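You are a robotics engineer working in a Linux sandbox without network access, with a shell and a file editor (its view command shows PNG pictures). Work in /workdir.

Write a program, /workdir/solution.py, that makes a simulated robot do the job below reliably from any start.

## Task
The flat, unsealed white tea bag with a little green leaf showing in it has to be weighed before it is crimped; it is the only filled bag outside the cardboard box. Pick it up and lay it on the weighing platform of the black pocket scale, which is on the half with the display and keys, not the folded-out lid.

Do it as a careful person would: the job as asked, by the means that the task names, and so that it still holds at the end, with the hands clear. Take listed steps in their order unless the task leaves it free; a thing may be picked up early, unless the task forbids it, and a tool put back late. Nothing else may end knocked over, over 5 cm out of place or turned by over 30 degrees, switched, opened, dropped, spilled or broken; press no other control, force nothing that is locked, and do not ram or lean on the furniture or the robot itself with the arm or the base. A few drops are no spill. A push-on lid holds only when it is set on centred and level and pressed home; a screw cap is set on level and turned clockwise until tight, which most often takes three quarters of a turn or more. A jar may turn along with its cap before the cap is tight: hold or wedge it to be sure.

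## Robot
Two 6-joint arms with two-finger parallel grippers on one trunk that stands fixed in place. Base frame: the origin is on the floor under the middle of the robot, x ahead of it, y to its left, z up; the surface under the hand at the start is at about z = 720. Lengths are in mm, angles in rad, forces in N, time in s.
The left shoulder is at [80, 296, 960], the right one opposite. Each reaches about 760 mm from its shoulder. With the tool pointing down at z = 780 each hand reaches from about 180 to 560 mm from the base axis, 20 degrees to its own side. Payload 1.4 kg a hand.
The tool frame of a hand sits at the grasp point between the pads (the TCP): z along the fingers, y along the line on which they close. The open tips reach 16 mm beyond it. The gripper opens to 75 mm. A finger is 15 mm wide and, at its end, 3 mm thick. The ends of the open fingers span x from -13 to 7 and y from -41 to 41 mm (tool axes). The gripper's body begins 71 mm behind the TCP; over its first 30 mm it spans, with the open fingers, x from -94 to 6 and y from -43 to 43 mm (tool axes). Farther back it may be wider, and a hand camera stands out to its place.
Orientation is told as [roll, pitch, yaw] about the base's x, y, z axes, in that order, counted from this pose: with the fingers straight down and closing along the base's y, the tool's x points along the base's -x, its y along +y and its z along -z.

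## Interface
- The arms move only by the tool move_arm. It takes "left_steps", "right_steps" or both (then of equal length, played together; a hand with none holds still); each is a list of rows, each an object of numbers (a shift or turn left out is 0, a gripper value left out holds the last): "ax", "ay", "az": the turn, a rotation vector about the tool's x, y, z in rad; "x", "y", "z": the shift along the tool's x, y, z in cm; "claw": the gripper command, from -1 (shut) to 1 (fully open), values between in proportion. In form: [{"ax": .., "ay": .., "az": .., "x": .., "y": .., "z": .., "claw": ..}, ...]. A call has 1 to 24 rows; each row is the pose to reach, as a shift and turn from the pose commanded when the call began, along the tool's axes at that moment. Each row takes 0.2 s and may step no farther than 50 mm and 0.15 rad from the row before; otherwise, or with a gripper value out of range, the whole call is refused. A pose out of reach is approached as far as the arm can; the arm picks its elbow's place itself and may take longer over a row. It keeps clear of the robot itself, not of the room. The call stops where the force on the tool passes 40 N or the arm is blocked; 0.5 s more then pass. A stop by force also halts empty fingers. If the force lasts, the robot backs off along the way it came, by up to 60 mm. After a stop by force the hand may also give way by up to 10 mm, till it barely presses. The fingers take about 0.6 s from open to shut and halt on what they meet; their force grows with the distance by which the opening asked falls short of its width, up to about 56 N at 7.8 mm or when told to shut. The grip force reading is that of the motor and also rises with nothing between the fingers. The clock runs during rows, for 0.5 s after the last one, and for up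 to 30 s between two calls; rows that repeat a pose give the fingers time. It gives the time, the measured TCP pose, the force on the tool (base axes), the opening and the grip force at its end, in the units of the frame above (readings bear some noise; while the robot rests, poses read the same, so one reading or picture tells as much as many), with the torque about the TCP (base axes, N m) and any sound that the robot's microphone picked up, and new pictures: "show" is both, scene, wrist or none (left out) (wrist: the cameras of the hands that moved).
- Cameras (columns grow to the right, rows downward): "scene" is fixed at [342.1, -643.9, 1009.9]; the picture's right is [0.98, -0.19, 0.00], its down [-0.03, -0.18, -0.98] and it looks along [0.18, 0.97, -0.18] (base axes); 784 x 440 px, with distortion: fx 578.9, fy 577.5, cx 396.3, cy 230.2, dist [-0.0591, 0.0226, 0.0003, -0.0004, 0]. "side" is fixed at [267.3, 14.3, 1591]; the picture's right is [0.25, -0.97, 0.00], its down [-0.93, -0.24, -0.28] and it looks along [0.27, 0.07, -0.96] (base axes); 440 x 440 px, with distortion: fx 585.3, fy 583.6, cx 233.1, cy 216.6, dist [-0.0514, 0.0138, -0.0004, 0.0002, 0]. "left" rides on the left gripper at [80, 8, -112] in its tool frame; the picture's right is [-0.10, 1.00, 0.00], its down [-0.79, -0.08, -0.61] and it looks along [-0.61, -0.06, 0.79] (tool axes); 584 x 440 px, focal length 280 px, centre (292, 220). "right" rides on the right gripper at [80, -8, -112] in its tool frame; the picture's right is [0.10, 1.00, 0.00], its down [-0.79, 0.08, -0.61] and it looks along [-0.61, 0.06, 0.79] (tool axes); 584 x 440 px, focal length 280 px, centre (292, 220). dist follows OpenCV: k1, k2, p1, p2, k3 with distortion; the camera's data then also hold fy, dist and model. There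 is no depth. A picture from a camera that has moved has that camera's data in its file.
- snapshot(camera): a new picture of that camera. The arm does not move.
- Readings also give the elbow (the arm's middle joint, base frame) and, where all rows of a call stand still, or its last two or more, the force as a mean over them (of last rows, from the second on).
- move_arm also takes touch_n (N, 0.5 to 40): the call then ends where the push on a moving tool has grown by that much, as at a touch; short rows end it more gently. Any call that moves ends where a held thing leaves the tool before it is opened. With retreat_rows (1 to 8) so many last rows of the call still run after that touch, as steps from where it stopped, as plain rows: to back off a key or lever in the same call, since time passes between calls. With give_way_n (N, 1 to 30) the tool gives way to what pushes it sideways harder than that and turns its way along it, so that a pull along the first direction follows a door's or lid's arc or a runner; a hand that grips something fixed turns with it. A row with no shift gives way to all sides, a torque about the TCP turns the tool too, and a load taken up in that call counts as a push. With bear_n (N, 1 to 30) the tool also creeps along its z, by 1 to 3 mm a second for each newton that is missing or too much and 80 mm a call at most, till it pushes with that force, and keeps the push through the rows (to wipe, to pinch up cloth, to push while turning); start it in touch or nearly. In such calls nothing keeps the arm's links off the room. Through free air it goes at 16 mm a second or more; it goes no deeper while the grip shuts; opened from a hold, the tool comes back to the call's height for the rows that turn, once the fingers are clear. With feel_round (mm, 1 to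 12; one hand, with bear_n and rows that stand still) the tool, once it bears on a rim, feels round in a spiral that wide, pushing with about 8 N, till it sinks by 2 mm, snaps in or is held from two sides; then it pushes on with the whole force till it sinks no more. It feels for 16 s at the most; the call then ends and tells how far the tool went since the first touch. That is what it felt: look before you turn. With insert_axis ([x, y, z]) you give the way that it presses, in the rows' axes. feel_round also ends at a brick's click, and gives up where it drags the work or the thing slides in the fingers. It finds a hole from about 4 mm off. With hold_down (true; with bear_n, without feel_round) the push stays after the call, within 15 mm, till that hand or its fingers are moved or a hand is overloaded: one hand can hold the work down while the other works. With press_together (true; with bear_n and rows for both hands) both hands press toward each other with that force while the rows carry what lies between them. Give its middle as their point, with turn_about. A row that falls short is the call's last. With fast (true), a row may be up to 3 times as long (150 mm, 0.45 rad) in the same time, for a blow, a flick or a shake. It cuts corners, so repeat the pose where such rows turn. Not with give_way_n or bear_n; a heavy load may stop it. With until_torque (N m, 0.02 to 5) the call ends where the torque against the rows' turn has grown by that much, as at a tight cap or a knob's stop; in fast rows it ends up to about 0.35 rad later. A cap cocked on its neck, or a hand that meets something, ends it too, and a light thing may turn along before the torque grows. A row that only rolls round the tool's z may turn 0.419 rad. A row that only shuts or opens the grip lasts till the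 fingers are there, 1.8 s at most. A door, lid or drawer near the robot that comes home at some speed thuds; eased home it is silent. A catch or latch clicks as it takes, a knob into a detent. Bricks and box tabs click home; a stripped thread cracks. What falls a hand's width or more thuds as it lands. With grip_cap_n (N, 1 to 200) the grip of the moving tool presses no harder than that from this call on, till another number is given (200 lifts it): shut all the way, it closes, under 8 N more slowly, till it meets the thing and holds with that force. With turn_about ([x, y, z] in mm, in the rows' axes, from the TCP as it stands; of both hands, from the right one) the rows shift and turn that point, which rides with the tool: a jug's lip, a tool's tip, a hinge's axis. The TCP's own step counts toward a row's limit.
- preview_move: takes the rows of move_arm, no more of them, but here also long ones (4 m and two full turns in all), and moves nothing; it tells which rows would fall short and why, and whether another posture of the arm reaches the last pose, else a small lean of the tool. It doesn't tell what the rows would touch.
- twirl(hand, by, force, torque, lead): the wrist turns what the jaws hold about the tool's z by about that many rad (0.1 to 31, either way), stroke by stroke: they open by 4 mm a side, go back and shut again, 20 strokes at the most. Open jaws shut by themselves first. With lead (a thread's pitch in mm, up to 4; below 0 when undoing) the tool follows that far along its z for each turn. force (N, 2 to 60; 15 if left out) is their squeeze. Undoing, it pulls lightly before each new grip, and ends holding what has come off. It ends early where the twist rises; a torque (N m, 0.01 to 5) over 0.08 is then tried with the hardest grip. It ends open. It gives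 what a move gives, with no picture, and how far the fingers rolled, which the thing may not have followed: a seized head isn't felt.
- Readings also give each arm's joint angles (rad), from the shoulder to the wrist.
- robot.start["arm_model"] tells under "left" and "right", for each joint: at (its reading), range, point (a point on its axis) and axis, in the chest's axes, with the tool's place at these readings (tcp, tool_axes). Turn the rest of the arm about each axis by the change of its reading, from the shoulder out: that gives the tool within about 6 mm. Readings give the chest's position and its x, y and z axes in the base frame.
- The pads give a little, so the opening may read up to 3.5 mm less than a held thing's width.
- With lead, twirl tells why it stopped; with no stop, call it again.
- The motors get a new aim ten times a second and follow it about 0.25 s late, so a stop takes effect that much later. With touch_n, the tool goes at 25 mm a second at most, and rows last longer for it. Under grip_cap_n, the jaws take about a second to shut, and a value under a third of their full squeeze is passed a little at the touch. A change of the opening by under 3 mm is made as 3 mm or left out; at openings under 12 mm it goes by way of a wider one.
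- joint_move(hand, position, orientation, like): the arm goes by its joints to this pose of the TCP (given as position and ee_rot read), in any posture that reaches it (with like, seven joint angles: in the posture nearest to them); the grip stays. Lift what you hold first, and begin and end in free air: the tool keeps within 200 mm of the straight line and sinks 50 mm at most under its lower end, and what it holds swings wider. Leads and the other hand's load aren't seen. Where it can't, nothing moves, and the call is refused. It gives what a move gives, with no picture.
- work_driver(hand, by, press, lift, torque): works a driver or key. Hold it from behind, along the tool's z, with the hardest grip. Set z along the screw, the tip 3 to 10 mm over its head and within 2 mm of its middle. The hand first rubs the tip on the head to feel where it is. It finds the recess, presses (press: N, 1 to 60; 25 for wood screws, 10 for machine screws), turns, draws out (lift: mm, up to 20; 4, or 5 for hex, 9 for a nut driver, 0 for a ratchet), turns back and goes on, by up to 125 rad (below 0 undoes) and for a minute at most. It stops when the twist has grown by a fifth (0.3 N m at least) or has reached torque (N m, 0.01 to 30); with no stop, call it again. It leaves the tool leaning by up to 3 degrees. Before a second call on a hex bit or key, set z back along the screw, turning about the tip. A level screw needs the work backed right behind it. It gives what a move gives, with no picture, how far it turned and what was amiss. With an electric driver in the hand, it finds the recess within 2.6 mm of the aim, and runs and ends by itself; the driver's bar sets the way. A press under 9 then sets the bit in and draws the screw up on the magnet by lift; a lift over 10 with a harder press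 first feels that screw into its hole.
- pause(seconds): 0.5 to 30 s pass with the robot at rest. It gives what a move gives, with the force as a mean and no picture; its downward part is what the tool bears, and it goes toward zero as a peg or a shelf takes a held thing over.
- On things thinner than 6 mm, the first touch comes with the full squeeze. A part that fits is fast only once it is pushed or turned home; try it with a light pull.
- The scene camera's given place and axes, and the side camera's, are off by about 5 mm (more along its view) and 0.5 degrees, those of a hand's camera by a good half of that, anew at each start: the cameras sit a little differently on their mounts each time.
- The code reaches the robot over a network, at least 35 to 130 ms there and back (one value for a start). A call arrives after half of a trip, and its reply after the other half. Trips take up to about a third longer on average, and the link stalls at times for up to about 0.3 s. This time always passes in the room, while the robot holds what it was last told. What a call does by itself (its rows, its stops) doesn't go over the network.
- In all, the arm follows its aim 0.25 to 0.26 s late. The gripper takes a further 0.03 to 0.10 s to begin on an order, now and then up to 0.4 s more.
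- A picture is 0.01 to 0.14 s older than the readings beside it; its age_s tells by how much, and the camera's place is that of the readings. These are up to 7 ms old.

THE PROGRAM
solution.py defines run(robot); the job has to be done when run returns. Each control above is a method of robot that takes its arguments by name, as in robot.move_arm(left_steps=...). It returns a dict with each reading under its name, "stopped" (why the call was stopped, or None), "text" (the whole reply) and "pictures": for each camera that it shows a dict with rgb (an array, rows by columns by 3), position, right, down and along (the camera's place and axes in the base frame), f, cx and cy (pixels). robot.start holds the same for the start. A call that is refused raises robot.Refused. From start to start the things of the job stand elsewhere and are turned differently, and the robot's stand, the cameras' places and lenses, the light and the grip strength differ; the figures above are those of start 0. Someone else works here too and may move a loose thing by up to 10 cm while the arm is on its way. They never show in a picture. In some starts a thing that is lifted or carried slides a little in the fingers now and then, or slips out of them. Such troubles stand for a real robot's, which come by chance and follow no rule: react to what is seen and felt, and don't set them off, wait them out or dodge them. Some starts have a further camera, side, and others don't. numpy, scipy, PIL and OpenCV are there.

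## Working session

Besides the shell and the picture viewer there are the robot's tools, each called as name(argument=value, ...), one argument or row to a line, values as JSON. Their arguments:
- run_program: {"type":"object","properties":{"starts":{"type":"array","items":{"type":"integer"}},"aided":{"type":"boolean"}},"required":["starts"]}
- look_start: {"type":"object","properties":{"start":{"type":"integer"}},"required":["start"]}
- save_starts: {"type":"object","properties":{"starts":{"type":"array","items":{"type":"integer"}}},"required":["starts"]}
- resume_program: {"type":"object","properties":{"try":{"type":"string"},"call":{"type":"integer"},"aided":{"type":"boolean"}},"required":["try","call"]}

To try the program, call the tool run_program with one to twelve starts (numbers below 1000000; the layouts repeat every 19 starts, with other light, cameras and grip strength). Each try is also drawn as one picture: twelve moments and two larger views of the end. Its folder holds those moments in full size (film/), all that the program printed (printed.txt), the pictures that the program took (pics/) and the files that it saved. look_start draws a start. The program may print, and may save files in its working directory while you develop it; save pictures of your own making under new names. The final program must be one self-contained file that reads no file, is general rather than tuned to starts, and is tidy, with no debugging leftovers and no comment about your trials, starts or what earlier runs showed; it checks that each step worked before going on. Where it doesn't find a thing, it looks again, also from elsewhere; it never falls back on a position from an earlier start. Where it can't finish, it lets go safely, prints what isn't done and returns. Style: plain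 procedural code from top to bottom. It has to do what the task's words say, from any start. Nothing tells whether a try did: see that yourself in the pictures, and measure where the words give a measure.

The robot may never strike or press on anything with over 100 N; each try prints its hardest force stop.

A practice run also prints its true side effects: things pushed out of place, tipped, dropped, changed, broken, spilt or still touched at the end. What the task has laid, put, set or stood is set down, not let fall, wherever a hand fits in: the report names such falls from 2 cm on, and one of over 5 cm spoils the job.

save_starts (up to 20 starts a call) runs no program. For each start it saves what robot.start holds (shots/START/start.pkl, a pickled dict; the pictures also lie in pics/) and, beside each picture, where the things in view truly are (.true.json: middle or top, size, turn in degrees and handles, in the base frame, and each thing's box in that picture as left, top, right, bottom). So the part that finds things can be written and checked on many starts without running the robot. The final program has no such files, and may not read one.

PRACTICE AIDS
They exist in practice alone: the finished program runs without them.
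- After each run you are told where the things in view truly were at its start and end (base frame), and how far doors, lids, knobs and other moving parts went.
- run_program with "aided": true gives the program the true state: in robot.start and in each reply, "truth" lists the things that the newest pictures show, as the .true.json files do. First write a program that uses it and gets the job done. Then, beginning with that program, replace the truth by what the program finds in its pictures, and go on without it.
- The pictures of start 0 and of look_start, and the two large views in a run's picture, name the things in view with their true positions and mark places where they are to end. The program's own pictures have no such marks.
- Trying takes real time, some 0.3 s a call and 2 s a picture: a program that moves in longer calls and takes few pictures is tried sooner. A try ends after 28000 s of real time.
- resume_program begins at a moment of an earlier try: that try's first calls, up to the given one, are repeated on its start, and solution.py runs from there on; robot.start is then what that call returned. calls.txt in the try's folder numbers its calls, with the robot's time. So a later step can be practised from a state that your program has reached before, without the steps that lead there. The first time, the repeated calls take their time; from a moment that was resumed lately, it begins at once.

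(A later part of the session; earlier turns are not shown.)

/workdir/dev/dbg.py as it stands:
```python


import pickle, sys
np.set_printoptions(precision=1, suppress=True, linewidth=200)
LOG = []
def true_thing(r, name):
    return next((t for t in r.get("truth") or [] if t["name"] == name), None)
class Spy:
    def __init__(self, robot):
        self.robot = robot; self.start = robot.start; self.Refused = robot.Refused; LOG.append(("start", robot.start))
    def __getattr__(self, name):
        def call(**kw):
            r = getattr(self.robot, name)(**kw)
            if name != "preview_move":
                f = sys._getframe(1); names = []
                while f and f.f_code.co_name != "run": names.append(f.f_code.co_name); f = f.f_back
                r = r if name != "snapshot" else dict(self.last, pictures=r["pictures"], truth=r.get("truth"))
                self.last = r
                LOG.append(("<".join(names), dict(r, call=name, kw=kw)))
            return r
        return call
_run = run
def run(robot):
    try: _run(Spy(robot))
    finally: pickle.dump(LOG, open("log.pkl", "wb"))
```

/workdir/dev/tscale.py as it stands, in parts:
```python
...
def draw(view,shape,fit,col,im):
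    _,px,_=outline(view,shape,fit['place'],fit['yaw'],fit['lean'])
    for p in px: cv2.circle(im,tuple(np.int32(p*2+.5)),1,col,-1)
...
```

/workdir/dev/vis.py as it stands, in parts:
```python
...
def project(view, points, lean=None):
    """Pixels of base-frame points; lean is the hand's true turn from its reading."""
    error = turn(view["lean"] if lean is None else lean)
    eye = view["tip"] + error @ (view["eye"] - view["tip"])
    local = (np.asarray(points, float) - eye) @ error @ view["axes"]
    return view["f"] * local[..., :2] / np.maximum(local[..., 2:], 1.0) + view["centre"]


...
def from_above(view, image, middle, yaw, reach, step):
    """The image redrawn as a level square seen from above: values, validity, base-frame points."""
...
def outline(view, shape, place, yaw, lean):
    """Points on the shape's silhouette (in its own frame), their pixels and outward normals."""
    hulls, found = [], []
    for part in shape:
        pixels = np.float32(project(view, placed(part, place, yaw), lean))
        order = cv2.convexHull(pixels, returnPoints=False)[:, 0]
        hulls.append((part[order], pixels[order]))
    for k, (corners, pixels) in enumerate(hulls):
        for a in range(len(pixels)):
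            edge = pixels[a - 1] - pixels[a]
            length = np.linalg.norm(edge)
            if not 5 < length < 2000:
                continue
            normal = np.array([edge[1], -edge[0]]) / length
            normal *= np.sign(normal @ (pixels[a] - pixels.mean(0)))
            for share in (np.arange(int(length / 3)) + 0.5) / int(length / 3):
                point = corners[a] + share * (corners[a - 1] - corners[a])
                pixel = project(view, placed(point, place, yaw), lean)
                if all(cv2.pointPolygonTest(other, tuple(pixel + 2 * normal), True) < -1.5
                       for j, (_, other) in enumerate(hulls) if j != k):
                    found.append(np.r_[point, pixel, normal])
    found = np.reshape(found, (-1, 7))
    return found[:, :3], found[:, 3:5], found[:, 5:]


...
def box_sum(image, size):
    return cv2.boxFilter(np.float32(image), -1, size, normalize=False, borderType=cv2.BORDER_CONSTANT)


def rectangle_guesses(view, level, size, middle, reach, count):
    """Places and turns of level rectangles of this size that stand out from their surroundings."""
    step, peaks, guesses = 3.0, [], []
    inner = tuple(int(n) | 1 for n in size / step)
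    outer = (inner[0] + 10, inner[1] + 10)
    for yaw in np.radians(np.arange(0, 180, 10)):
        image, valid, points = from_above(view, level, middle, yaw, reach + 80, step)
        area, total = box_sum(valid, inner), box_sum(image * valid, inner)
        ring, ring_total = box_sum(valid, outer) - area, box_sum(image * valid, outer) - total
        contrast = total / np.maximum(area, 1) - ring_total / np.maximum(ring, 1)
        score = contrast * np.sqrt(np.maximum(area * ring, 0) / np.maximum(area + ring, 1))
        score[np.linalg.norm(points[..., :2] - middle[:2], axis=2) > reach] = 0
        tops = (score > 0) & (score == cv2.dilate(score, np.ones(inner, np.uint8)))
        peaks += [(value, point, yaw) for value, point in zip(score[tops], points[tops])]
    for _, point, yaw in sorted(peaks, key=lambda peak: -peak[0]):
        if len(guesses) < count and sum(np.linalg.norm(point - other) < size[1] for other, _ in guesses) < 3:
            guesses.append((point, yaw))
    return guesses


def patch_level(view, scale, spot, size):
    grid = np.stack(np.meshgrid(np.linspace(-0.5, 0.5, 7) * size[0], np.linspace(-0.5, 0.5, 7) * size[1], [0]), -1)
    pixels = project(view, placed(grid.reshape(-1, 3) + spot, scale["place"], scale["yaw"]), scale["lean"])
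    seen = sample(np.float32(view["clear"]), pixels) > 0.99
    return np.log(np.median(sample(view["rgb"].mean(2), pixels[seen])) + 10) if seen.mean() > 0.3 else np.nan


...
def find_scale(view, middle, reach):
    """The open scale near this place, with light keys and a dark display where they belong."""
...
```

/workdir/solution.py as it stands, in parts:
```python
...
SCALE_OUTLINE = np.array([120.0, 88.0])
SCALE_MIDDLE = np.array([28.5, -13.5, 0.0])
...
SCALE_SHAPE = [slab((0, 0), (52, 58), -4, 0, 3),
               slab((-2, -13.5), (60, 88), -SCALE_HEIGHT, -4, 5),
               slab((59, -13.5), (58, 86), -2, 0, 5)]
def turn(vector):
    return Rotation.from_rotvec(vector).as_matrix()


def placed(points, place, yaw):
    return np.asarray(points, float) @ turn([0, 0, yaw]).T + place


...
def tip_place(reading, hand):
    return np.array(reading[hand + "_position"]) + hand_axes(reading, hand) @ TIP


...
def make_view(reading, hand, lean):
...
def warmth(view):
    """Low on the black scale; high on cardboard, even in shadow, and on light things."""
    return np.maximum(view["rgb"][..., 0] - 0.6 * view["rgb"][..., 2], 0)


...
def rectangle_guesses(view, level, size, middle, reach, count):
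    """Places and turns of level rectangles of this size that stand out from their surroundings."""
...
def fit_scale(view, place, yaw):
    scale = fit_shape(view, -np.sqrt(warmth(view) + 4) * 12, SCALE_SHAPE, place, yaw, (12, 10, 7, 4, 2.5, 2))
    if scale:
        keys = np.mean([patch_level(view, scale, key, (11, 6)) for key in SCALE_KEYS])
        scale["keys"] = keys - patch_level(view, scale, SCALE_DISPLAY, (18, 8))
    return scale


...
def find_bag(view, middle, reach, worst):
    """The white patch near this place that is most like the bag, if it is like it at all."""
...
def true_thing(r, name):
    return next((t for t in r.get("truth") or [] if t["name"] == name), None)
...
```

run_program(
  starts=[1,4,3,9,12,5],
  aided=true,
)

```text
start 1: the program crashed; ended at 6 s after 4 calls; force stops 0; side effects: none; picture: runs/008_start1/film.png
truly, at the start (base frame, mm): unsealed tea bag middle [499.0, 163.0, 725.0], its own corners [[521.0, 203.0, 726.0], [467.0, 196.0, 726.0], [477.0, 127.0, 725.0], [531.0, 134.0, 725.0]], 100% lying open; scale platform top [629.0, -59.0, 740.0], turned 84.0 degrees; dried leaf middle [486.0, 88.0, 724.0], turned 8.0 degrees; dried leaf middle [474.0, 76.0, 724.0], turned 45.0 degrees; dried leaf middle [551.0, 344.0, 724.0], turned -15.0 degrees; dried leaf middle [545.0, 398.0, 724.0], turned 15.0 degrees; crimping iron jaw middle [501.0, 7.0, 735.0], turned to 16.0 degrees (shut 16.0, open 0.0); mini crimping iron middle [532.0, -12.0, 735.0], turned 93.0 degrees; plastic plate middle [665.0, 160.0, 734.0], turned -90.0 degrees; dried leaf middle [621.0, 405.0, 724.0], turned -28.0 degrees; plastic spoon middle [669.0, 126.0, 730.0], turned 71.0 degrees; dried leaf middle [601.0, 478.0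, 724.0], turned -55.0 degrees; leaf sack middle [627.0, -307.0, 908.0], turned -90.0 degrees; scale lid middle [648.0, -1.0, 739.0], turned to 180.0 degrees (shut 0.0, open 180.0); pocket scale middle [642.0, -62.0, 732.0], turned 84.0 degrees; scale tare key middle [668.0, -46.0, 737.0], slid to -0.0 (shut 0.0, open 2.0)
truly, at the end (base frame, mm): unsealed tea bag middle [499.0, 163.0, 725.0], its own corners [[521.0, 203.0, 726.0], [467.0, 196.0, 726.0], [477.0, 127.0, 725.0], [531.0, 134.0, 725.0]], 100% lying open; scale platform top [629.0, -59.0, 740.0], turned 84.0 degrees; crimping iron jaw middle [501.0, 7.0, 735.0], turned to 16.0 degrees (shut 16.0, open 0.0); crimping iron switch middle [539.0, -31.0, 747.0], slid to 7.0 (shut 0.0, open 7.0); mini crimping iron middle [532.0, -12.0, 735.0], turned 93.0 degrees; dried leaf middle [474.0, 76.0, 724.0], turned 45.0 degrees; dried leaf middle [486.0, 88.0, 724.0], turned 8.0 degrees; pocket scale middle [642.0, -62.0, 732.0], turned 84.0 degrees; scale lid middle [648.0, -1.0, 739.0], turned to 180.0 degrees (shut 0.0, open 180.0); scale tare key middle [668.0, -46.0, 737.0], slid to -0.0 (shut 0.0, open 2.0); scale power key middle [679.0, -47.0, 737.0], slid to -0.0 (shut 0.0, open 2.0); dried leaf middle [551.0, 344.0, 724.0], turned -15.0 degrees; dried leaf middle [545.0, 398.0, 724.0], turned 15.0 degrees; plastic spoon middle [669.0, 126.0, 730.0], turned 71.0 degrees; plastic plate middle [665.0, 160.0, 734.0], turned -90.0 degrees; leaf sack middle [627.0, -307.0, 908.0], turned -90.0 degrees
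truly, parts that move: crimping iron jaw turns from 16 (shut) to 0 (open) degrees: 16 at the start, 16 to 16 on the way, 16 at the end; scale lid turns from 0 (shut) to 180 (open) degrees: 180 at the start, 180 to 180 on the way, 180 at the end; scale tare key slides from 0 (shut) to 2 (open) mm: -0 at the start, -0 to -0 on the way, -0 at the end; scale power key slides from 0 (shut) to 2 (open) mm: -0 at the start, -0 to -0 on the way, -0 at the end; crimping iron switch slides from 0 (shut) to 7 (open) mm: 7 at the start, 7 to 7 on the way, 7 at the end
Traceback (most recent call last):
  File "solution.py", line 509, in run
    try: _run(Spy(robot))
         ~~~~^^^^^^^^^^^^
  File "solution.py", line 441, in run
    az = bearing(scale["place"]) - 0.15
                 ~~~~~^^^^^^^^^
TypeError: 'NoneType' object is not subscriptable

start 4: the program crashed; ended at 40 s after 23 calls; force stops 0; side effects: none; picture: runs/008_start4/film.png
truly, at the start (base frame, mm): unsealed tea bag middle [499.0, 113.0, 725.0], its own corners [[521.0, 153.0, 726.0], [467.0, 146.0, 726.0], [477.0, 76.0, 725.0], [531.0, 84.0, 725.0]], 100% lying open; scale platform top [663.0, -106.0, 740.0], turned -151.0 degrees; crimping iron jaw middle [501.0, -43.0, 735.0], turned to 16.0 degrees (shut 16.0, open 0.0); dried leaf middle [474.0, 26.0, 724.0], turned 45.0 degrees; dried leaf middle [486.0, 38.0, 724.0], turned 8.0 degrees; mini crimping iron middle [532.0, -62.0, 735.0], turned 93.0 degrees; scale lid middle [605.0, -123.0, 739.0], turned to 180.0 degrees (shut 0.0, open 180.0); scale power key middle [624.0, -72.0, 737.0], slid to -0.0 (shut 0.0, open 2.0); scale tare key middle [629.0, -81.0, 737.0], slid to -0.0 (shut 0.0, open 2.0); leaf sack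 middle [627.0, -357.0, 908.0], turned -90.0 degrees; pocket scale middle [658.0, -94.0, 732.0], turned -151.0 degrees; plastic plate middle [665.0, 110.0, 734.0], turned -90.0 degrees; plastic spoon middle [669.0, 76.0, 730.0], turned 71.0 degrees
truly, at the end (base frame, mm): unsealed tea bag middle [504.0, 121.0, 725.0], its own corners [[530.0, 156.0, 725.0], [475.0, 156.0, 725.0], [480.0, 86.0, 725.0], [534.0, 95.0, 726.0]], 100% lying open; scale platform top [663.0, -106.0, 740.0], turned -151.0 degrees; dried leaf middle [486.0, 38.0, 724.0], turned 8.0 degrees; dried leaf middle [474.0, 26.0, 724.0], turned 45.0 degrees; crimping iron jaw middle [501.0, -43.0, 735.0], turned to 16.0 degrees (shut 16.0, open 0.0); plastic plate middle [665.0, 110.0, 734.0], turned -90.0 degrees; plastic spoon middle [669.0, 76.0, 730.0], turned 71.0 degrees; mini crimping iron middle [532.0, -62.0, 735.0], turned 93.0 degrees; scale power key middle [624.0, -72.0, 737.0], slid to -0.0 (shut 0.0, open 2.0); scale tare key middle [629.0, -81.0, 737.0], slid to -0.0 (shut 0.0, open 2.0); dried leaf middle [545.0, 348.0, 724.0], turned 15.0 degrees; scale lid middle [605.0, -123.0, 739.0], turned to 180.0 degrees (shut 0.0, open 180.0); pocket scale middle [658.0, -94.0, 732.0], turned -151.0 degrees; dried leaf middle [621.0, 354.0, 724.0], turned -28.0 degrees; dried leaf middle [827.0, 39.0, 724.0], turned -82.0 degrees; dried leaf middle [818.0, -22.0, 724.0], turned -125.0 degrees
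truly, parts that move: crimping iron jaw turns from 16 (shut) to 0 (open) degrees: 16 at the start, 16 to 16 on the way, 16 at the end; scale lid turns from 0 (shut) to 180 (open) degrees: 180 at the start, 180 to 180 on the way, 180 at the end; scale power key slides from 0 (shut) to 2 (open) mm: -0 at the start, -0 to -0 on the way, -0 at the end; scale tare key slides from 0 (shut) to 2 (open) mm: -0 at the start, -0 to -0 on the way, -0 at the end; crimping iron switch slides from 0 (shut) to 7 (open) mm: 7 at the start, 7 to 7 on the way, 7 at the end
bag [502.5 139.  738.8] [-5.   2.6] [487 142 782] [499 113 725]1.0; press 4.1 [502 139 741] [500 114 725]1.0; shut 0.0 [503 137 741] [501 117 725]1.0; lift [505 140 791] [504 121 725]1.0; Traceback (most recent call last):
  File "<frozen runpy>", line 203, in _run_module_as_main
  File "<frozen runpy>", line 88, in _run_code
  File "solution.py", line 509, in run
    try: _run(Spy(robot))
         ~~~~^^^^^^^^^^^^
  File "solution.py", line 459, in run
    az = squared_azimuth(scale["place"], scale["yaw"] - bag["yaw"] + az)
                         ~~~~~^^^^^^^^^
TypeError: 'NoneType' object is not subscriptable

start 3: the program ran to its end; ended at 60 s after 40 calls; force stops 0; side effects: none; picture: runs/008_start3/film.png
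truly, at the start (base frame, mm): unsealed tea bag middle [499.0, 163.0, 725.0], its own corners [[521.0, 203.0, 726.0], [467.0, 196.0, 726.0], [477.0, 127.0, 725.0], [531.0, 134.0, 725.0]], 100% lying open; scale platform top [645.0, -47.0, 740.0], turned -102.0 degrees; crimping iron jaw middle [501.0, 7.0, 735.0], turned to 16.0 degrees (shut 16.0, open 0.0); dried leaf middle [474.0, 76.0, 724.0], turned 45.0 degrees; dried leaf middle [486.0, 88.0, 724.0], turned 8.0 degrees; mini crimping iron middle [532.0, -12.0, 735.0], turned 93.0 degrees; scale power key middle [594.0, -53.0, 737.0], slid to -0.0 (shut 0.0, open 2.0); scale tare key middle [604.0, -56.0, 737.0], slid to -0.0 (shut 0.0, open 2.0); scale lid middle [620.0, -102.0, 739.0], turned to 180.0 degrees (shut 0.0, open 180.0); leaf sack middle [627.0, -307.0, 908.0], turned -90.0 degrees; pocket scale middle [632.0, -42.0, 732.0], turned -102.0 degrees; dried leaf middle [551.0, 344.0, 724.0], turned -15.0 degrees; dried leaf middle [545.0, 398.0, 724.0], turned 15.0 degrees; plastic plate middle [665.0, 160.0, 734.0], turned -90.0 degrees
truly, at the end (base frame, mm): unsealed tea bag middle [642.0, -47.0, 743.0], its own corners [[679.0, -31.0, 741.0], [630.0, -6.0, 741.0], [608.0, -71.0, 746.0], [661.0, -79.0, 741.0]], 92% lying open; scale platform top [645.0, -47.0, 740.0], turned -102.0 degrees; scale tare key middle [604.0, -56.0, 737.0], slid to -0.0 (shut 0.0, open 2.0); pocket scale middle [632.0, -42.0, 732.0], turned -102.0 degrees; scale power key middle [594.0, -53.0, 737.0], slid to -0.0 (shut 0.0, open 2.0); scale lid middle [620.0, -102.0, 739.0], turned to 180.0 degrees (shut 0.0, open 180.0); mini crimping iron middle [532.0, -12.0, 735.0], turned 93.0 degrees; dried leaf middle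 [639.0, -159.0, 724.0], turned 10.0 degrees; crimping iron jaw middle [501.0, 7.0, 735.0], turned to 16.0 degrees (shut 16.0, open 0.0); plastic spoon middle [669.0, 126.0, 730.0], turned 71.0 degrees; dried leaf middle [486.0, 88.0, 724.0], turned 8.0 degrees; dried leaf middle [474.0, 76.0, 724.0], turned 45.0 degrees; dried leaf middle [818.0, 28.0, 724.0], turned -125.0 degrees; plastic plate middle [665.0, 160.0, 734.0], turned -90.0 degrees; filter bag pack middle [859.0, -20.0, 739.0], turned -85.0 degrees; dried leaf middle [833.0, 65.0, 724.0], turned -115.0 degrees
truly, parts that move: crimping iron jaw turns from 16 (shut) to 0 (open) degrees: 16 at the start, 16 to 16 on the way, 16 at the end; scale power key slides from 0 (shut) to 2 (open) mm: -0 at the start, -0 to -0 on the way, -0 at the end; scale tare key slides from 0 (shut) to 2 (open) mm: -0 at the start, -0 to -0 on the way, -0 at the end; scale lid turns from 0 (shut) to 180 (open) degrees: 180 at the start, 180 to 180 on the way, 180 at the end; crimping iron switch slides from 0 (shut) to 7 (open) mm: 7 at the start, 7 to 7 on the way, 7 at the end
bag [515.9 161.8 719.8] [ 1.9 -1.3] [505 161 765] [499 163 725]1.0; press 4.5 [516 161 721] [500 164 725]1.0; shut 1.2 [517 161 721] [503 165 727]0.86; lift [519 163 775] [504 165 771]0.81; hover [652.7 -49.7 734. ] [2.1 0.2 2. ] f0.98 s0.53 [650 -49 780] [637 -45 780]0.83; down 3.0 [652 -51 736] [641 -49 743]0.89; open [652 -53 736] [641 -48 743]0.91; end [645 -52 805] [642 -47 743]0.92; [645. -47. 740.]

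start 9: the program ran to its end; ended at 60 s after 40 calls; force stops 0; side effects: none; picture: runs/008_start9/film.png
truly, at the start (base frame, mm): unsealed tea bag middle [499.0, 113.0, 725.0], its own corners [[521.0, 153.0, 726.0], [467.0, 146.0, 726.0], [477.0, 76.0, 725.0], [531.0, 84.0, 725.0]], 100% lying open; scale platform top [596.0, -82.0, 740.0], turned 0.0 degrees; dried leaf middle [486.0, 38.0, 724.0], turned 8.0 degrees; dried leaf middle [474.0, 26.0, 724.0], turned 45.0 degrees; crimping iron jaw middle [501.0, -43.0, 735.0], turned to 16.0 degrees (shut 16.0, open 0.0); mini crimping iron middle [532.0, -62.0, 735.0], turned 93.0 degrees; dried leaf middle [552.0, 294.0, 724.0], turned -15.0 degrees; dried leaf middle [545.0, 348.0, 724.0], turned 15.0 degrees; pocket scale middle [594.0, -95.0, 732.0], turned 0.0 degrees; scale tare key middle [613.0, -119.0, 737.0], slid to -0.0 (shut 0.0, open 2.0); scale power key middle [613.0, -130.0, 737.0], slid to -0.0 (shut 0.0, open 2.0); plastic plate middle [665.0, 110.0, 734.0], turned -90.0 degrees; plastic spoon middle [669.0, 76.0, 730.0], turned 71.0 degrees; dried leaf middle [621.0, 354.0, 724.0], turned -28.0 degrees; scale lid middle [655.0, -95.0, 739.0], turned to 180.0 degrees (shut 0.0, open 180.0); leaf sack middle [627.0, -357.0, 908.0], turned -90.0 degrees
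truly, at the end (base frame, mm): unsealed tea bag middle [587.0, -74.0, 743.0], its own corners [[616.0, -44.0, 742.0], [561.0, -43.0, 742.0], [560.0, -103.0, 744.0], [614.0, -100.0, 741.0]], 94% lying open; scale platform top [596.0, -82.0, 740.0], turned 0.0 degrees; crimping iron switch middle [539.0, -81.0, 747.0], slid to 7.0 (shut 0.0, open 7.0); pocket scale middle [594.0, -95.0, 732.0], turned 0.0 degrees; scale tare key middle [613.0, -119.0, 737.0], slid to -0.0 (shut 0.0, open 2.0); scale power key middle [613.0, -130.0, 737.0], slid to -0.0 (shut 0.0, open 2.0); mini crimping iron middle [532.0, -62.0, 735.0], turned 93.0 degrees; scale lid middle [655.0, -95.0, 739.0], turned to 180.0 degrees (shut 0.0, open 180.0); crimping iron jaw middle [501.0, -43.0, 735.0], turned to 16.0 degrees (shut 16.0, open 0.0); dry stalk middle [647.0, -191.0, 724.0], turned -90.0 degrees; dried leaf middle [639.0, -209.0, 724.0], turned 10.0 degrees; dried leaf middle [474.0, 26.0, 724.0], turned 45.0 degrees; dried leaf middle [486.0, 38.0, 724.0], turned 8.0 degrees; plastic spoon middle [669.0, 76.0, 730.0], turned 71.0 degrees; plastic plate middle [665.0, 110.0, 734.0], turned -90.0 degrees; leaf sack middle [627.0, -357.0, 908.0], turned -90.0 degrees
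truly, parts that move: crimping iron jaw turns from 16 (shut) to 0 (open) degrees: 16 at the start, 16 to 16 on the way, 16 at the end; scale tare key slides from 0 (shut) to 2 (open) mm: -0 at the start, -0 to -0 on the way, -0 at the end; scale power key slides from 0 (shut) to 2 (open) mm: -0 at the start, -0 to -0 on the way, -0 at the end; scale lid turns from 0 (shut) to 180 (open) degrees: 180 at the start, 180 to 180 on the way, 180 at the end; crimping iron switch slides from 0 (shut) to 7 (open) mm: 7 at the start, 7 to 7 on the way, 7 at the end
bag [507.5 123.9 727. ] [-4.8 -0.8] [495 117 770] [499 113 725]1.0; press 4.2 [508 123 731] [501 114 725]1.0; shut 1.4 [509 122 731] [503 113 726]0.84; lift [507 122 778] [499 112 763]0.74; hover [595.6 -74.8 742.8] [0.4 0.3 0.9] f0.78 s0.95 [595 -72 793] [584 -75 782]0.74; down 2.9 [594 -75 745] [586 -80 743]0.89; open [595 -77 746] [586 -76 743]0.88; end [586 -79 813] [587 -74 743]0.94; [596. -82. 740.]

start 12: the program ran to its end; ended at 70 s after 45 calls; force stops 0; side effects: none; picture: runs/008_start12/film.png
truly, at the start (base frame, mm): unsealed tea bag middle [549.0, 113.0, 725.0], its own corners [[571.0, 153.0, 726.0], [517.0, 146.0, 726.0], [527.0, 76.0, 725.0], [581.0, 84.0, 725.0]], 100% lying open; scale platform top [673.0, -91.0, 740.0], turned -30.0 degrees; crimping iron jaw middle [551.0, -43.0, 735.0], turned to 16.0 degrees (shut 16.0, open 0.0); mini crimping iron middle [582.0, -62.0, 735.0], turned 93.0 degrees; dried leaf middle [524.0, 26.0, 724.0], turned 45.0 degrees; dried leaf middle [536.0, 38.0, 724.0], turned 8.0 degrees; scale power key middle [663.0, -142.0, 737.0], slid to -0.0 (shut 0.0, open 2.0); scale tare key middle [668.0, -132.0, 737.0], slid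 to -0.0 (shut 0.0, open 2.0); pocket scale middle [664.0, -102.0, 732.0], turned -30.0 degrees; leaf sack middle [677.0, -357.0, 908.0], turned -90.0 degrees; scale lid middle [717.0, -132.0, 739.0], turned to 180.0 degrees (shut 0.0, open 180.0); dried leaf middle [602.0, 294.0, 724.0], turned -15.0 degrees; crimping iron cord middle [602.0, -490.0, 729.0]
truly, at the end (base frame, mm): unsealed tea bag middle [670.0, -95.0, 743.0], its own corners [[705.0, -70.0, 741.0], [652.0, -58.0, 741.0], [637.0, -118.0, 743.0], [691.0, -127.0, 741.0]], 94% lying open; scale platform top [673.0, -91.0, 740.0], turned -30.0 degrees; pocket scale middle [664.0, -102.0, 732.0], turned -30.0 degrees; scale tare key middle [668.0, -132.0, 737.0], slid to -0.0 (shut 0.0, open 2.0); scale power key middle [663.0, -142.0, 737.0], slid to -0.0 (shut 0.0, open 2.0); scale lid middle [717.0, -132.0, 739.0], turned to 180.0 degrees (shut 0.0, open 180.0); mini crimping iron middle [582.0, -62.0, 735.0], turned 93.0 degrees; dry stalk middle [697.0, -191.0, 724.0], turned -90.0 degrees; crimping iron jaw middle [551.0, -43.0, 735.0], turned to 16.0 degrees (shut 16.0, open 0.0); dried leaf middle [689.0, -209.0, 724.0], turned 10.0 degrees; dried leaf middle [524.0, 26.0, 724.0], turned 45.0 degrees; dried leaf middle [536.0, 38.0, 724.0], turned 8.0 degrees; plastic spoon middle [719.0, 76.0, 730.0], turned 71.0 degrees; plastic plate middle [715.0, 110.0, 734.0], turned -90.0 degrees; filter bag pack middle [909.0, -70.0, 739.0], turned -85.0 degrees; leaf sack middle [677.0, -357.0, 908.0], turned -90.0 degrees
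truly, parts that move: crimping iron jaw turns from 16 (shut) to 0 (open) degrees: 16 at the start, 16 to 16 on the way, 16 at the end; scale power key slides from 0 (shut) to 2 (open) mm: -0 at the start, -0 to -0 on the way, -0 at the end; scale tare key slides from 0 (shut) to 2 (open) mm: -0 at the start, -0 to -0 on the way, -0 at the end; scale lid turns from 0 (shut) to 180 (open) degrees: 180 at the start, 180 to 180 on the way, 180 at the end; crimping iron switch slides from 0 (shut) to 7 (open) mm: 7 at the start, 7 to 7 on the way, 7 at the end
bag [557.7 113.6 725.7] [-2.  -0.4] [550 114 772] [549 113 725]1.0; press 4.4 [557 113 726] [549 113 725]1.0; shut 1.7 [558 112 727] [550 112 726]0.84; lift [558 114 779] [552 112 768]0.67; hover [676.4 -96.3 742.2] [ 0.2  0.4 -1.5] f0.78 s0.89 [676 -97 789] [668 -93 778]0.71; down 3.3 [676 -97 744] [669 -95 742]0.85; open [676 -97 744] [670 -96 744]0.95; end [670 -97 816] [670 -95 743]0.94; [673. -91. 740.]

start 5: the program ran to its end; ended at 65 s after 44 calls; force stops 0; side effects: none; picture: runs/008_start5/film.png
truly, at the start (base frame, mm): unsealed tea bag middle [499.0, 163.0, 725.0], its own corners [[521.0, 203.0, 726.0], [467.0, 196.0, 726.0], [477.0, 126.0, 725.0], [531.0, 134.0, 725.0]], 100% lying open; scale platform top [648.0, -29.0, 740.0], turned -20.0 degrees; dried leaf middle [474.0, 76.0, 724.0], turned 45.0 degrees; dried leaf middle [486.0, 88.0, 724.0], turned 8.0 degrees; crimping iron jaw middle [501.0, 7.0, 735.0], turned to 16.0 degrees (shut 16.0, open 0.0); mini crimping iron middle [532.0, -12.0, 735.0], turned 93.0 degrees; dried leaf middle [552.0, 344.0, 724.0], turned -15.0 degrees; dried leaf middle [545.0, 398.0, 724.0], turned 15.0 degrees; leaf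 sack middle [627.0, -307.0, 908.0], turned -90.0 degrees; scale power key middle [647.0, -81.0, 737.0], slid to -0.0 (shut 0.0, open 2.0); scale tare key middle [650.0, -70.0, 737.0], slid to -0.0 (shut 0.0, open 2.0); pocket scale middle [641.0, -41.0, 732.0], turned -20.0 degrees; plastic plate middle [665.0, 160.0, 734.0], turned -90.0 degrees; plastic spoon middle [669.0, 126.0, 730.0], turned 71.0 degrees; dried leaf middle [621.0, 404.0, 724.0], turned -28.0 degrees; scale lid middle [698.0, -62.0, 739.0], turned to 180.0 degrees (shut 0.0, open 180.0)
truly, at the end (base frame, mm): unsealed tea bag middle [502.0, 169.0, 726.0], its own corners [[523.0, 208.0, 726.0], [469.0, 199.0, 726.0], [483.0, 131.0, 724.0], [535.0, 147.0, 725.0]], 100% lying open; scale platform top [648.0, -29.0, 740.0], turned -20.0 degrees; pocket scale middle [641.0, -41.0, 732.0], turned -20.0 degrees; scale tare key middle [650.0, -70.0, 737.0], slid to -0.0 (shut 0.0, open 2.0); scale power key middle [647.0, -81.0, 737.0], slid to -0.0 (shut 0.0, open 2.0); scale lid middle [698.0, -62.0, 739.0], turned to 180.0 degrees (shut 0.0, open 180.0); mini crimping iron middle [532.0, -12.0, 735.0], turned 93.0 degrees; dry stalk middle [647.0, -141.0, 724.0], turned -90.0 degrees; dried leaf middle [639.0, -159.0, 724.0], turned 10.0 degrees; crimping iron jaw middle [501.0, 7.0, 735.0], turned to 16.0 degrees (shut 16.0, open 0.0); plastic spoon middle [669.0, 126.0, 730.0], turned 71.0 degrees; dried leaf middle [486.0, 88.0, 724.0], turned 8.0 degrees; dried leaf middle [474.0, 76.0, 724.0], turned 45.0 degrees; plastic plate middle [665.0, 160.0, 734.0], turned -90.0 degrees; dried leaf middle [818.0, 28.0, 724.0], turned -125.0 degrees; filter bag pack middle [859.0, -20.0, 739.0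], turned -85.0 degrees
truly, parts that move: crimping iron jaw turns from 16 (shut) to 0 (open) degrees: 16 at the start, 16 to 16 on the way, 16 at the end; scale power key slides from 0 (shut) to 2 (open) mm: -0 at the start, -0 to -0 on the way, -0 at the end; scale tare key slides from 0 (shut) to 2 (open) mm: -0 at the start, -0 to -0 on the way, -0 at the end; scale lid turns from 0 (shut) to 180 (open) degrees: 180 at the start, 180 to 180 on the way, 180 at the end; crimping iron switch slides from 0 (shut) to 7 (open) mm: 7 at the start, 7 to 7 on the way, 7 at the end
bag [516.7 161.6 718.6] [ 0.4 -1.7] [508 161 762] [499 163 725]1.0; press 3.9 [516 160 722] [500 163 725]1.0; shut 0.0 [516 159 722] [499 167 725]1.0; lift [516 160 773] [502 169 726]1.0; hover [656.8 -34.5 733.9] [0.  1.5 1.8] f0.82 s0.90 [657 -36 777] [502 169 726]1.0; down 3.0 [655 -35 736] [502 169 726]1.0; open [655 -36 736] [502 169 726]1.0; end [644 -34 806] [502 169 726]1.0; [648. -29. 740.]
```

```bash
cd /workdir; cat > dev/d2.py <<'E'
import sys,pickle; sys.path.insert(0,'/workdir')
from solution import *
rows=[]
for s in (4,5,3,9,12):
  L=pickle.load(open(f'runs/008_start{s}/log.pkl','rb'))
  S=[r for t,r in L if t=='say']; ims=[]
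  p=tip_place(S[1],'right'); out=[]
  for r in S[:2]:
    v=make_view(r,'right',np.zeros(3)); b=find_bag(v,p,120,20)
    if b:
      y=turn(b['lean'])@v['tool'][:,1]
      out.append('reading roll %.1f true %.1f tilt %.1f lean %s rough %.2f z %.1f'%(np.degrees(v['tool'][2,1]),np.degrees(y[2]),np.degrees(np.arccos(-v['tool'][2,2])),np.degrees(b['lean'][:2]),b['rough'],b['place'][2]-p[2]))
  print(s,' | '.join(out))
  for r in S[1:4]+S[4:7]:
    im=r['pictures']['right']['rgb'][::-1,::-1,::-1]
    ims.append(cv2.resize(im[190:330,180:400],None,fx=1.45,fy=1.45,interpolation=cv2.INTER_CUBIC))
  rows.append(np.hstack((ims+[ims[0]*0]*6)[:6]))
cv2.imwrite('dev/a.png',np.vstack(rows))
E
python dev/d2.py
```

```text
4 reading roll 3.5 true -0.1 tilt 38.6 lean [-4.9  2.6] rough 0.17 z -2.2 | reading roll 3.6 true 3.5 tilt 37.7 lean [ 1.1 -3.3] rough 0.63 z -8.9
5 reading roll 0.1 true -0.1 tilt 44.9 lean [ 0.4 -1.7] rough 0.13 z -3.9 | reading roll 0.0 true -0.3 tilt 43.7 lean [ 0.3 -1.7] rough 0.44 z -13.5
3 reading roll -1.1 true 0.2 tilt 44.3 lean [ 1.9 -1.3] rough 0.14 z -1.1
9 reading roll 4.0 true -0.7 tilt 36.3 lean [-4.7 -0.8] rough 0.16 z -3.6 | reading roll 4.5 true 3.1 tilt 36.3 lean [-0.9 -1.9] rough 1.25 z -22.9
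12 reading roll 2.0 true 0.0 tilt 44.6 lean [-2.  -0.4] rough 0.16 z -0.6
```

View /workdir/dev/a.png

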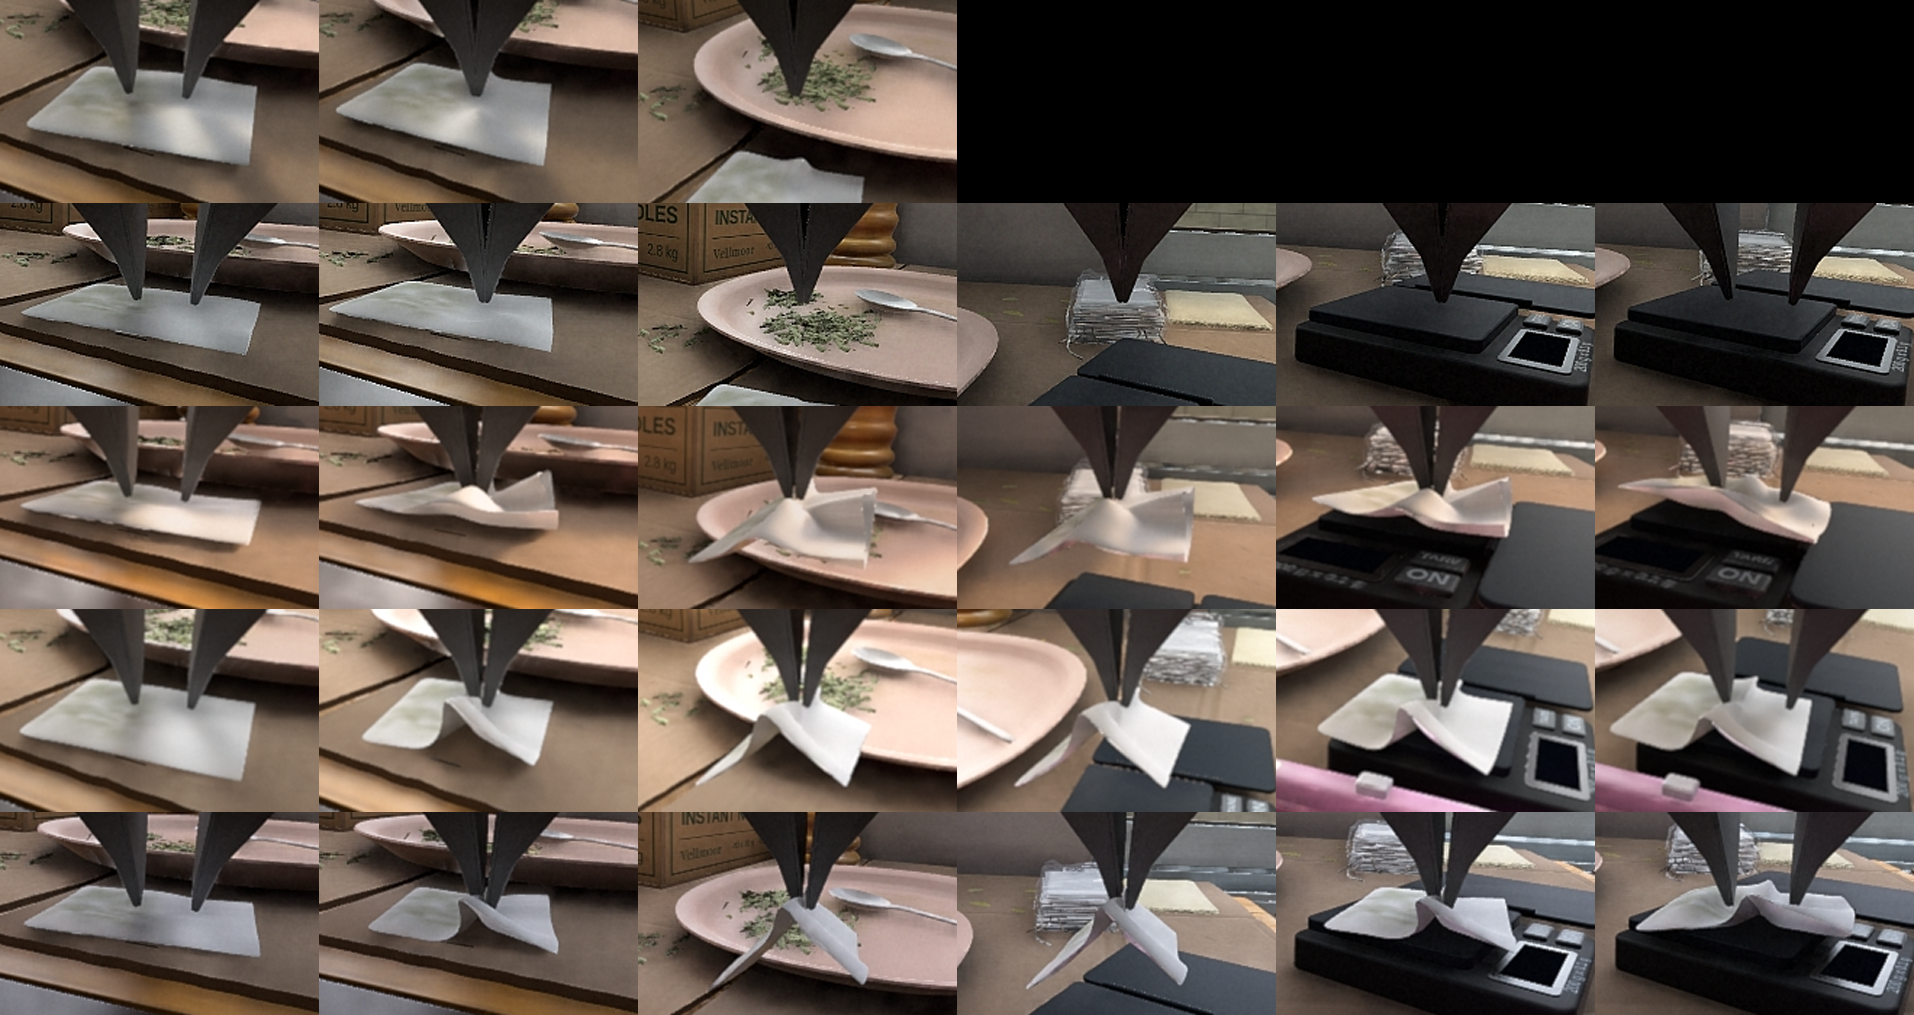

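```bash
cd /workdir; cat > dev/d3.py <<'E'
import sys,pickle; sys.path.insert(0,'/workdir'); sys.path.insert(0,'/workdir/dev')
from solution import *
from tscale import draw
ims=[]
for s,k in ((1,0),(4,1)):
  L=pickle.load(open(f'runs/008_start{s}/log.pkl','rb'))
  r=[r for t,r in L if t=='look'][k]; T=true_thing(L[0][1],'scale platform'); print(T)
  view=make_view(r,'right',np.zeros(3)); im=cv2.resize(np.uint8(255*(view['rgb']/255)**.7),None,fx=2,fy=2)
  level = -np.log(cv2.GaussianBlur(warmth(view), (0, 0), 1) + 8); F=[]
  for centre, yaw in rectangle_guesses(view, level, SCALE_OUTLINE, np.array([620,-40,740.]), 200, 6):
    for turned in (yaw, yaw + np.pi):
      f=fit_scale(view, placed(-SCALE_MIDDLE, centre, turned), turned)
      if f: F.append(f); print(centre,round(np.degrees(turned)),f['place'],round(np.degrees(f['yaw'])),'%.2f %.2f %.2f'%(f['fit'],f['seen'],f['keys']))
  draw(view,SCALE_SHAPE,max(F,key=lambda f:f['fit']),(255,0,0),im)
  ims.append(im[::-1,::-1,::-1][400:,300:1100])
cv2.imwrite('dev/a.png',np.hstack(ims))
E
python dev/d3.py
```

```text
{'name': 'scale platform', 'top': [629.0, -59.0, 740.0], 'size': [52.0, 58.0], 'yaw': 84.0}
[627.1 -40.2 740. ] 170 [684.1 -63.3 734.7] 175 0.77 1.00 -0.04
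[627.1 -40.2 740. ] 350 [582.2 -23.4 742.6] 350 0.29 0.86 -1.12
[628. -41. 740.] 0 [583.  -25.6 741.5] -8 0.30 0.88 -0.92
[628. -41. 740.] 180 [684.4 -63.2 734.6] 175 0.77 1.00 -0.04
[631.5 -42.  740. ] 10 [665.6 -31.8 730.6] -6 0.54 1.00 -0.06
[631.5 -42.  740. ] 190 [707.5 -65.1 732.4] 176 0.78 1.00 -0.06
[ 583. -230.  740.] 0 [ 569.3 -229.3  736.5] 6 0.28 0.55 nan
[ 583. -230.  740.] 180 [ 607.4 -254.6  739.4] 173 0.30 0.54 -0.25
[ 609.5 -226.   740. ] 170 [ 638.3 -248.6  738.3] 175 0.14 0.64 -0.26
[ 609.5 -226.   740. ] 350 [ 579.  -206.7  739.3] 352 0.24 0.66 nan
[ 607.5 -225.6  740. ] 150 [ 621.7 -253.8  741.4] 146 0.12 0.66 -0.08
[ 607.5 -225.6  740. ] 330 [ 588.1 -200.1  741. ] 325 0.24 0.72 nan
{'name': 'scale platform', 'top': [663.0, -106.0, 740.0], 'size': [52.0, 58.0], 'yaw': -151.0}
[682.5 -74.3 740. ] 120 [675.2 -99.8 737.9] 120 0.63 0.51 -0.09
[682.5 -74.3 740. ] 300 [655.  -38.3 750.3] 299 0.58 0.50 nan
[684.1 -77.6 740. ] 130 [675.6 -99.8 737.8] 120 0.63 0.51 -0.09
[684.1 -77.6 740. ] 310 [654.8 -38.4 750.3] 299 0.57 0.50 nan
[690.8 -82.4 740. ] 110 [ 715.3 -107.1  727.2] 127 0.54 0.58 -0.12
[690.8 -82.4 740. ] 290 [668.3 -38.2 742.1] 299 0.50 0.52 nan
[819.1 -22.9 740. ] 110 [816.7 -51.  742.4] 117 0.22 1.00 0.02
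[819.1 -22.9 740. ] 290 [825.9  15.7 743.4] 294 0.36 1.00 -0.18
[819.3 -23.1 740. ] 120 [820.7 -50.1 743.5] 117 0.22 1.00 0.03
[819.3 -23.1 740. ] 300 [833.2  19.5 740.7] 295 0.35 1.00 -0.15
[819.4 -32.7 740. ] 150 [849.8 -42.6 738.2] 149 0.15 1.00 -0.20
[819.4 -32.7 740. ] 330 [816.3   2.9 740.4] 315 0.28 1.00 -0.22
```

View /workdir/dev/a.png

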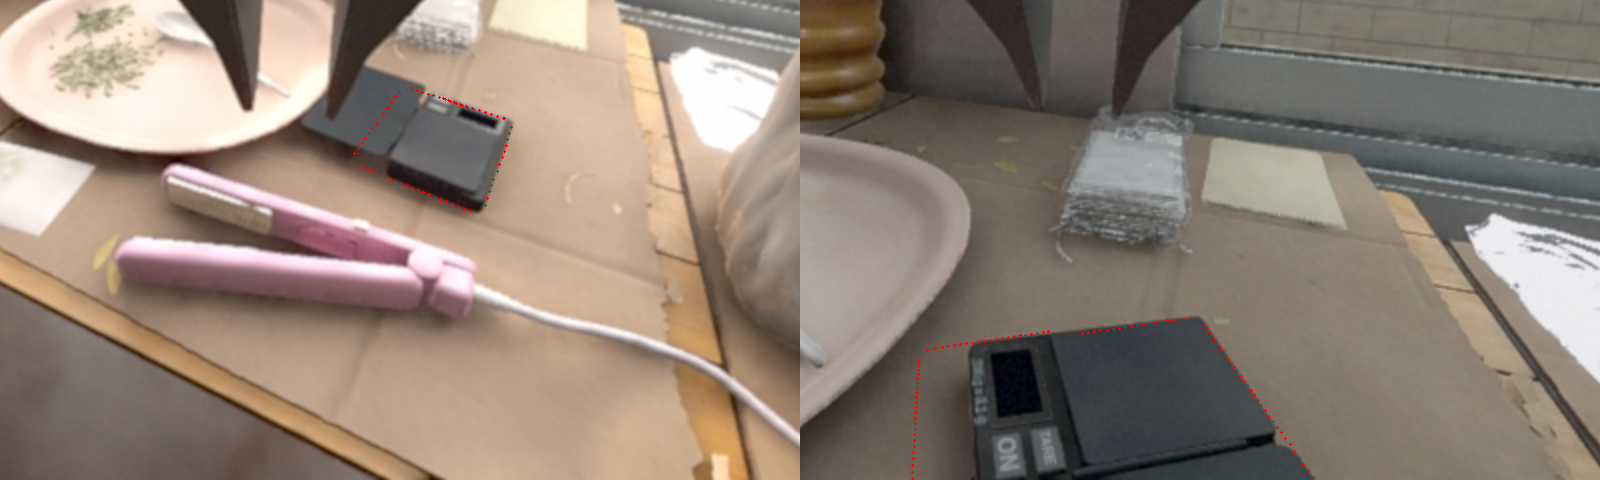

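```bash
cd /workdir; ls runs/008_start9/pics | head -14 | tr '\n' ' '; python - <<'E'
s=open('dev/vis.py').read()
a=s.index('def rectangle_guesses'); b=s.index('def patch_level')
s=s[:a]+'''def scale_guesses(view, middle, reach):
    """Middles and turns of dark level rectangles of the open scale's size: the best two, each also crosswise."""
    level = np.log(cv2.GaussianBlur(warmth(view), (0, 0), 1) + 8)
    step, peaks, guesses = 3.0, [], []
    inner = tuple(int(n) | 1 for n in SCALE_OUTLINE / step)
    outer = (inner[0] + 12, inner[1] + 12)
    for degrees in range(0, 180, 10):
        image, valid, points = from_above(view, level, middle, np.radians(degrees), reach + 80, step)
        area, total = box_sum(valid, inner), box_sum(image * valid, inner)
        ring, ring_total = box_sum(valid, outer) - area, box_sum(image * valid, outer) - total
        contrast = ring_total / np.maximum(ring, 1) - total / np.maximum(area, 1)
        score = contrast * np.sqrt(np.maximum(area * ring, 0) / np.maximum(area + ring, 1))
        score[np.linalg.norm(points[..., :2] - middle[:2], axis=2) > reach] = 0
        tops = (score > 0) & (score == cv2.dilate(score, np.ones(inner, np.uint8)))
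        peaks += [(value, point, degrees) for value, point in zip(score[tops], points[tops])]
    for _, point, degrees in sorted(peaks, key=lambda peak: -peak[0]):
        near = [other for place, other in guesses if np.linalg.norm(point - place) < 70]
        if len(guesses) < 4 and all((degrees - other) % 180 == 90 for other in near):
            guesses.append((point, degrees))
    return [(point, np.radians(degrees)) for point, degrees in guesses]


'''+s[b:]
s=s.replace('''    level = -np.log(cv2.GaussianBlur(warmth(view), (0, 0), 1) + 8)
    found = []
    for centre, yaw in rectangle_guesses(view, level, SCALE_OUTLINE, middle, reach, 6):''','''    found = []
    for centre, yaw in scale_guesses(view, middle, reach):''')
open('dev/vis.py','w').write(s)
E
cat dev/vis.py dev/act.py dev/dbg.py > solution.py
cat > dev/d4.py <<'E'
import sys,pickle,glob; sys.path.insert(0,'/workdir')
from solution import *
tiles=[]
def model_lines():
    r=lambda c,s,z:np.array([[c[0]+a*s[0]/2,c[1]+b*s[1]/2,z] for a,b in((1,1),(-1,1),(-1,-1),(1,-1))])
    return [r((0,0),(52,58),0),r((59,-13.5),(58,86),0),r((-2,-13.5),(60,88),-4),r((-2,-13.5),(60,88),-17),r((-11.3,-43.7),(26.5,13),-4),r((17,-38),(14,8),-2.5),r((17,-49),(14,8),-2.5)]
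for s in (9,3,12,5,4):
  L=pickle.load(open(f'runs/008_start{s}/log.pkl','rb')); T=true_thing(L[0][1],'scale platform')
  r=[r for t,r in L if t=='look'][1]; v=make_view(r,'right',np.zeros(3)); f=find_scale(v,np.array(T['top']),150)
  if not f: print(s,None); continue
  print(s,f['place']-T['top'],np.degrees(f['lean']),f['fit'],f['keys'])
  im=cv2.resize(np.uint8(255*(v['rgb']/255)**.55),None,fx=4,fy=4,interpolation=cv2.INTER_CUBIC)
  for P in model_lines(): cv2.polylines(im,[np.int32(4*project(v,placed(P,f['place'],f['yaw']),f['lean'])+2)],True,(255,0,0))
  c=np.int32(4*project(v,placed(SCALE_MIDDLE,f['place'],f['yaw']),f['lean']))
  im=np.pad(im,((600,600),(600,600),(0,0)))[c[1]+600-270:c[1]+600+210,c[0]+600-450:c[0]+600+450]
  tiles.append(im[::-1,::-1,::-1])
cv2.imwrite('dev/a.png',np.vstack([np.hstack(tiles[:2]),np.hstack(tiles[2:4])]))
E
python dev/d4.py
```

```text
000_left.json 000_left.png 000_right.json 000_right.png 000_scene.json 000_scene.png 000_side.json 000_side.png 005_right.json 005_right.png 007_right.json 007_right.png 010_right.json 010_right.png 9 [-0.8  7.   2. ] [-1.1  1.1  0. ] 0.8758169934640523 2.102267079354912
3 [ 5.7 -2.9 -7.9] [ 2.6 -1.4  0. ] 0.9896907216494846 2.23382037984805
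12 [ 3.2 -5.7  3.7] [-1.6  0.2  0. ] 0.7744360902255639 2.1708231987640336
5 [ 8.7 -7.2 -7.4] [ 0.  -1.8  0. ] 0.7651515151515151 1.945452580436843
4 None
```

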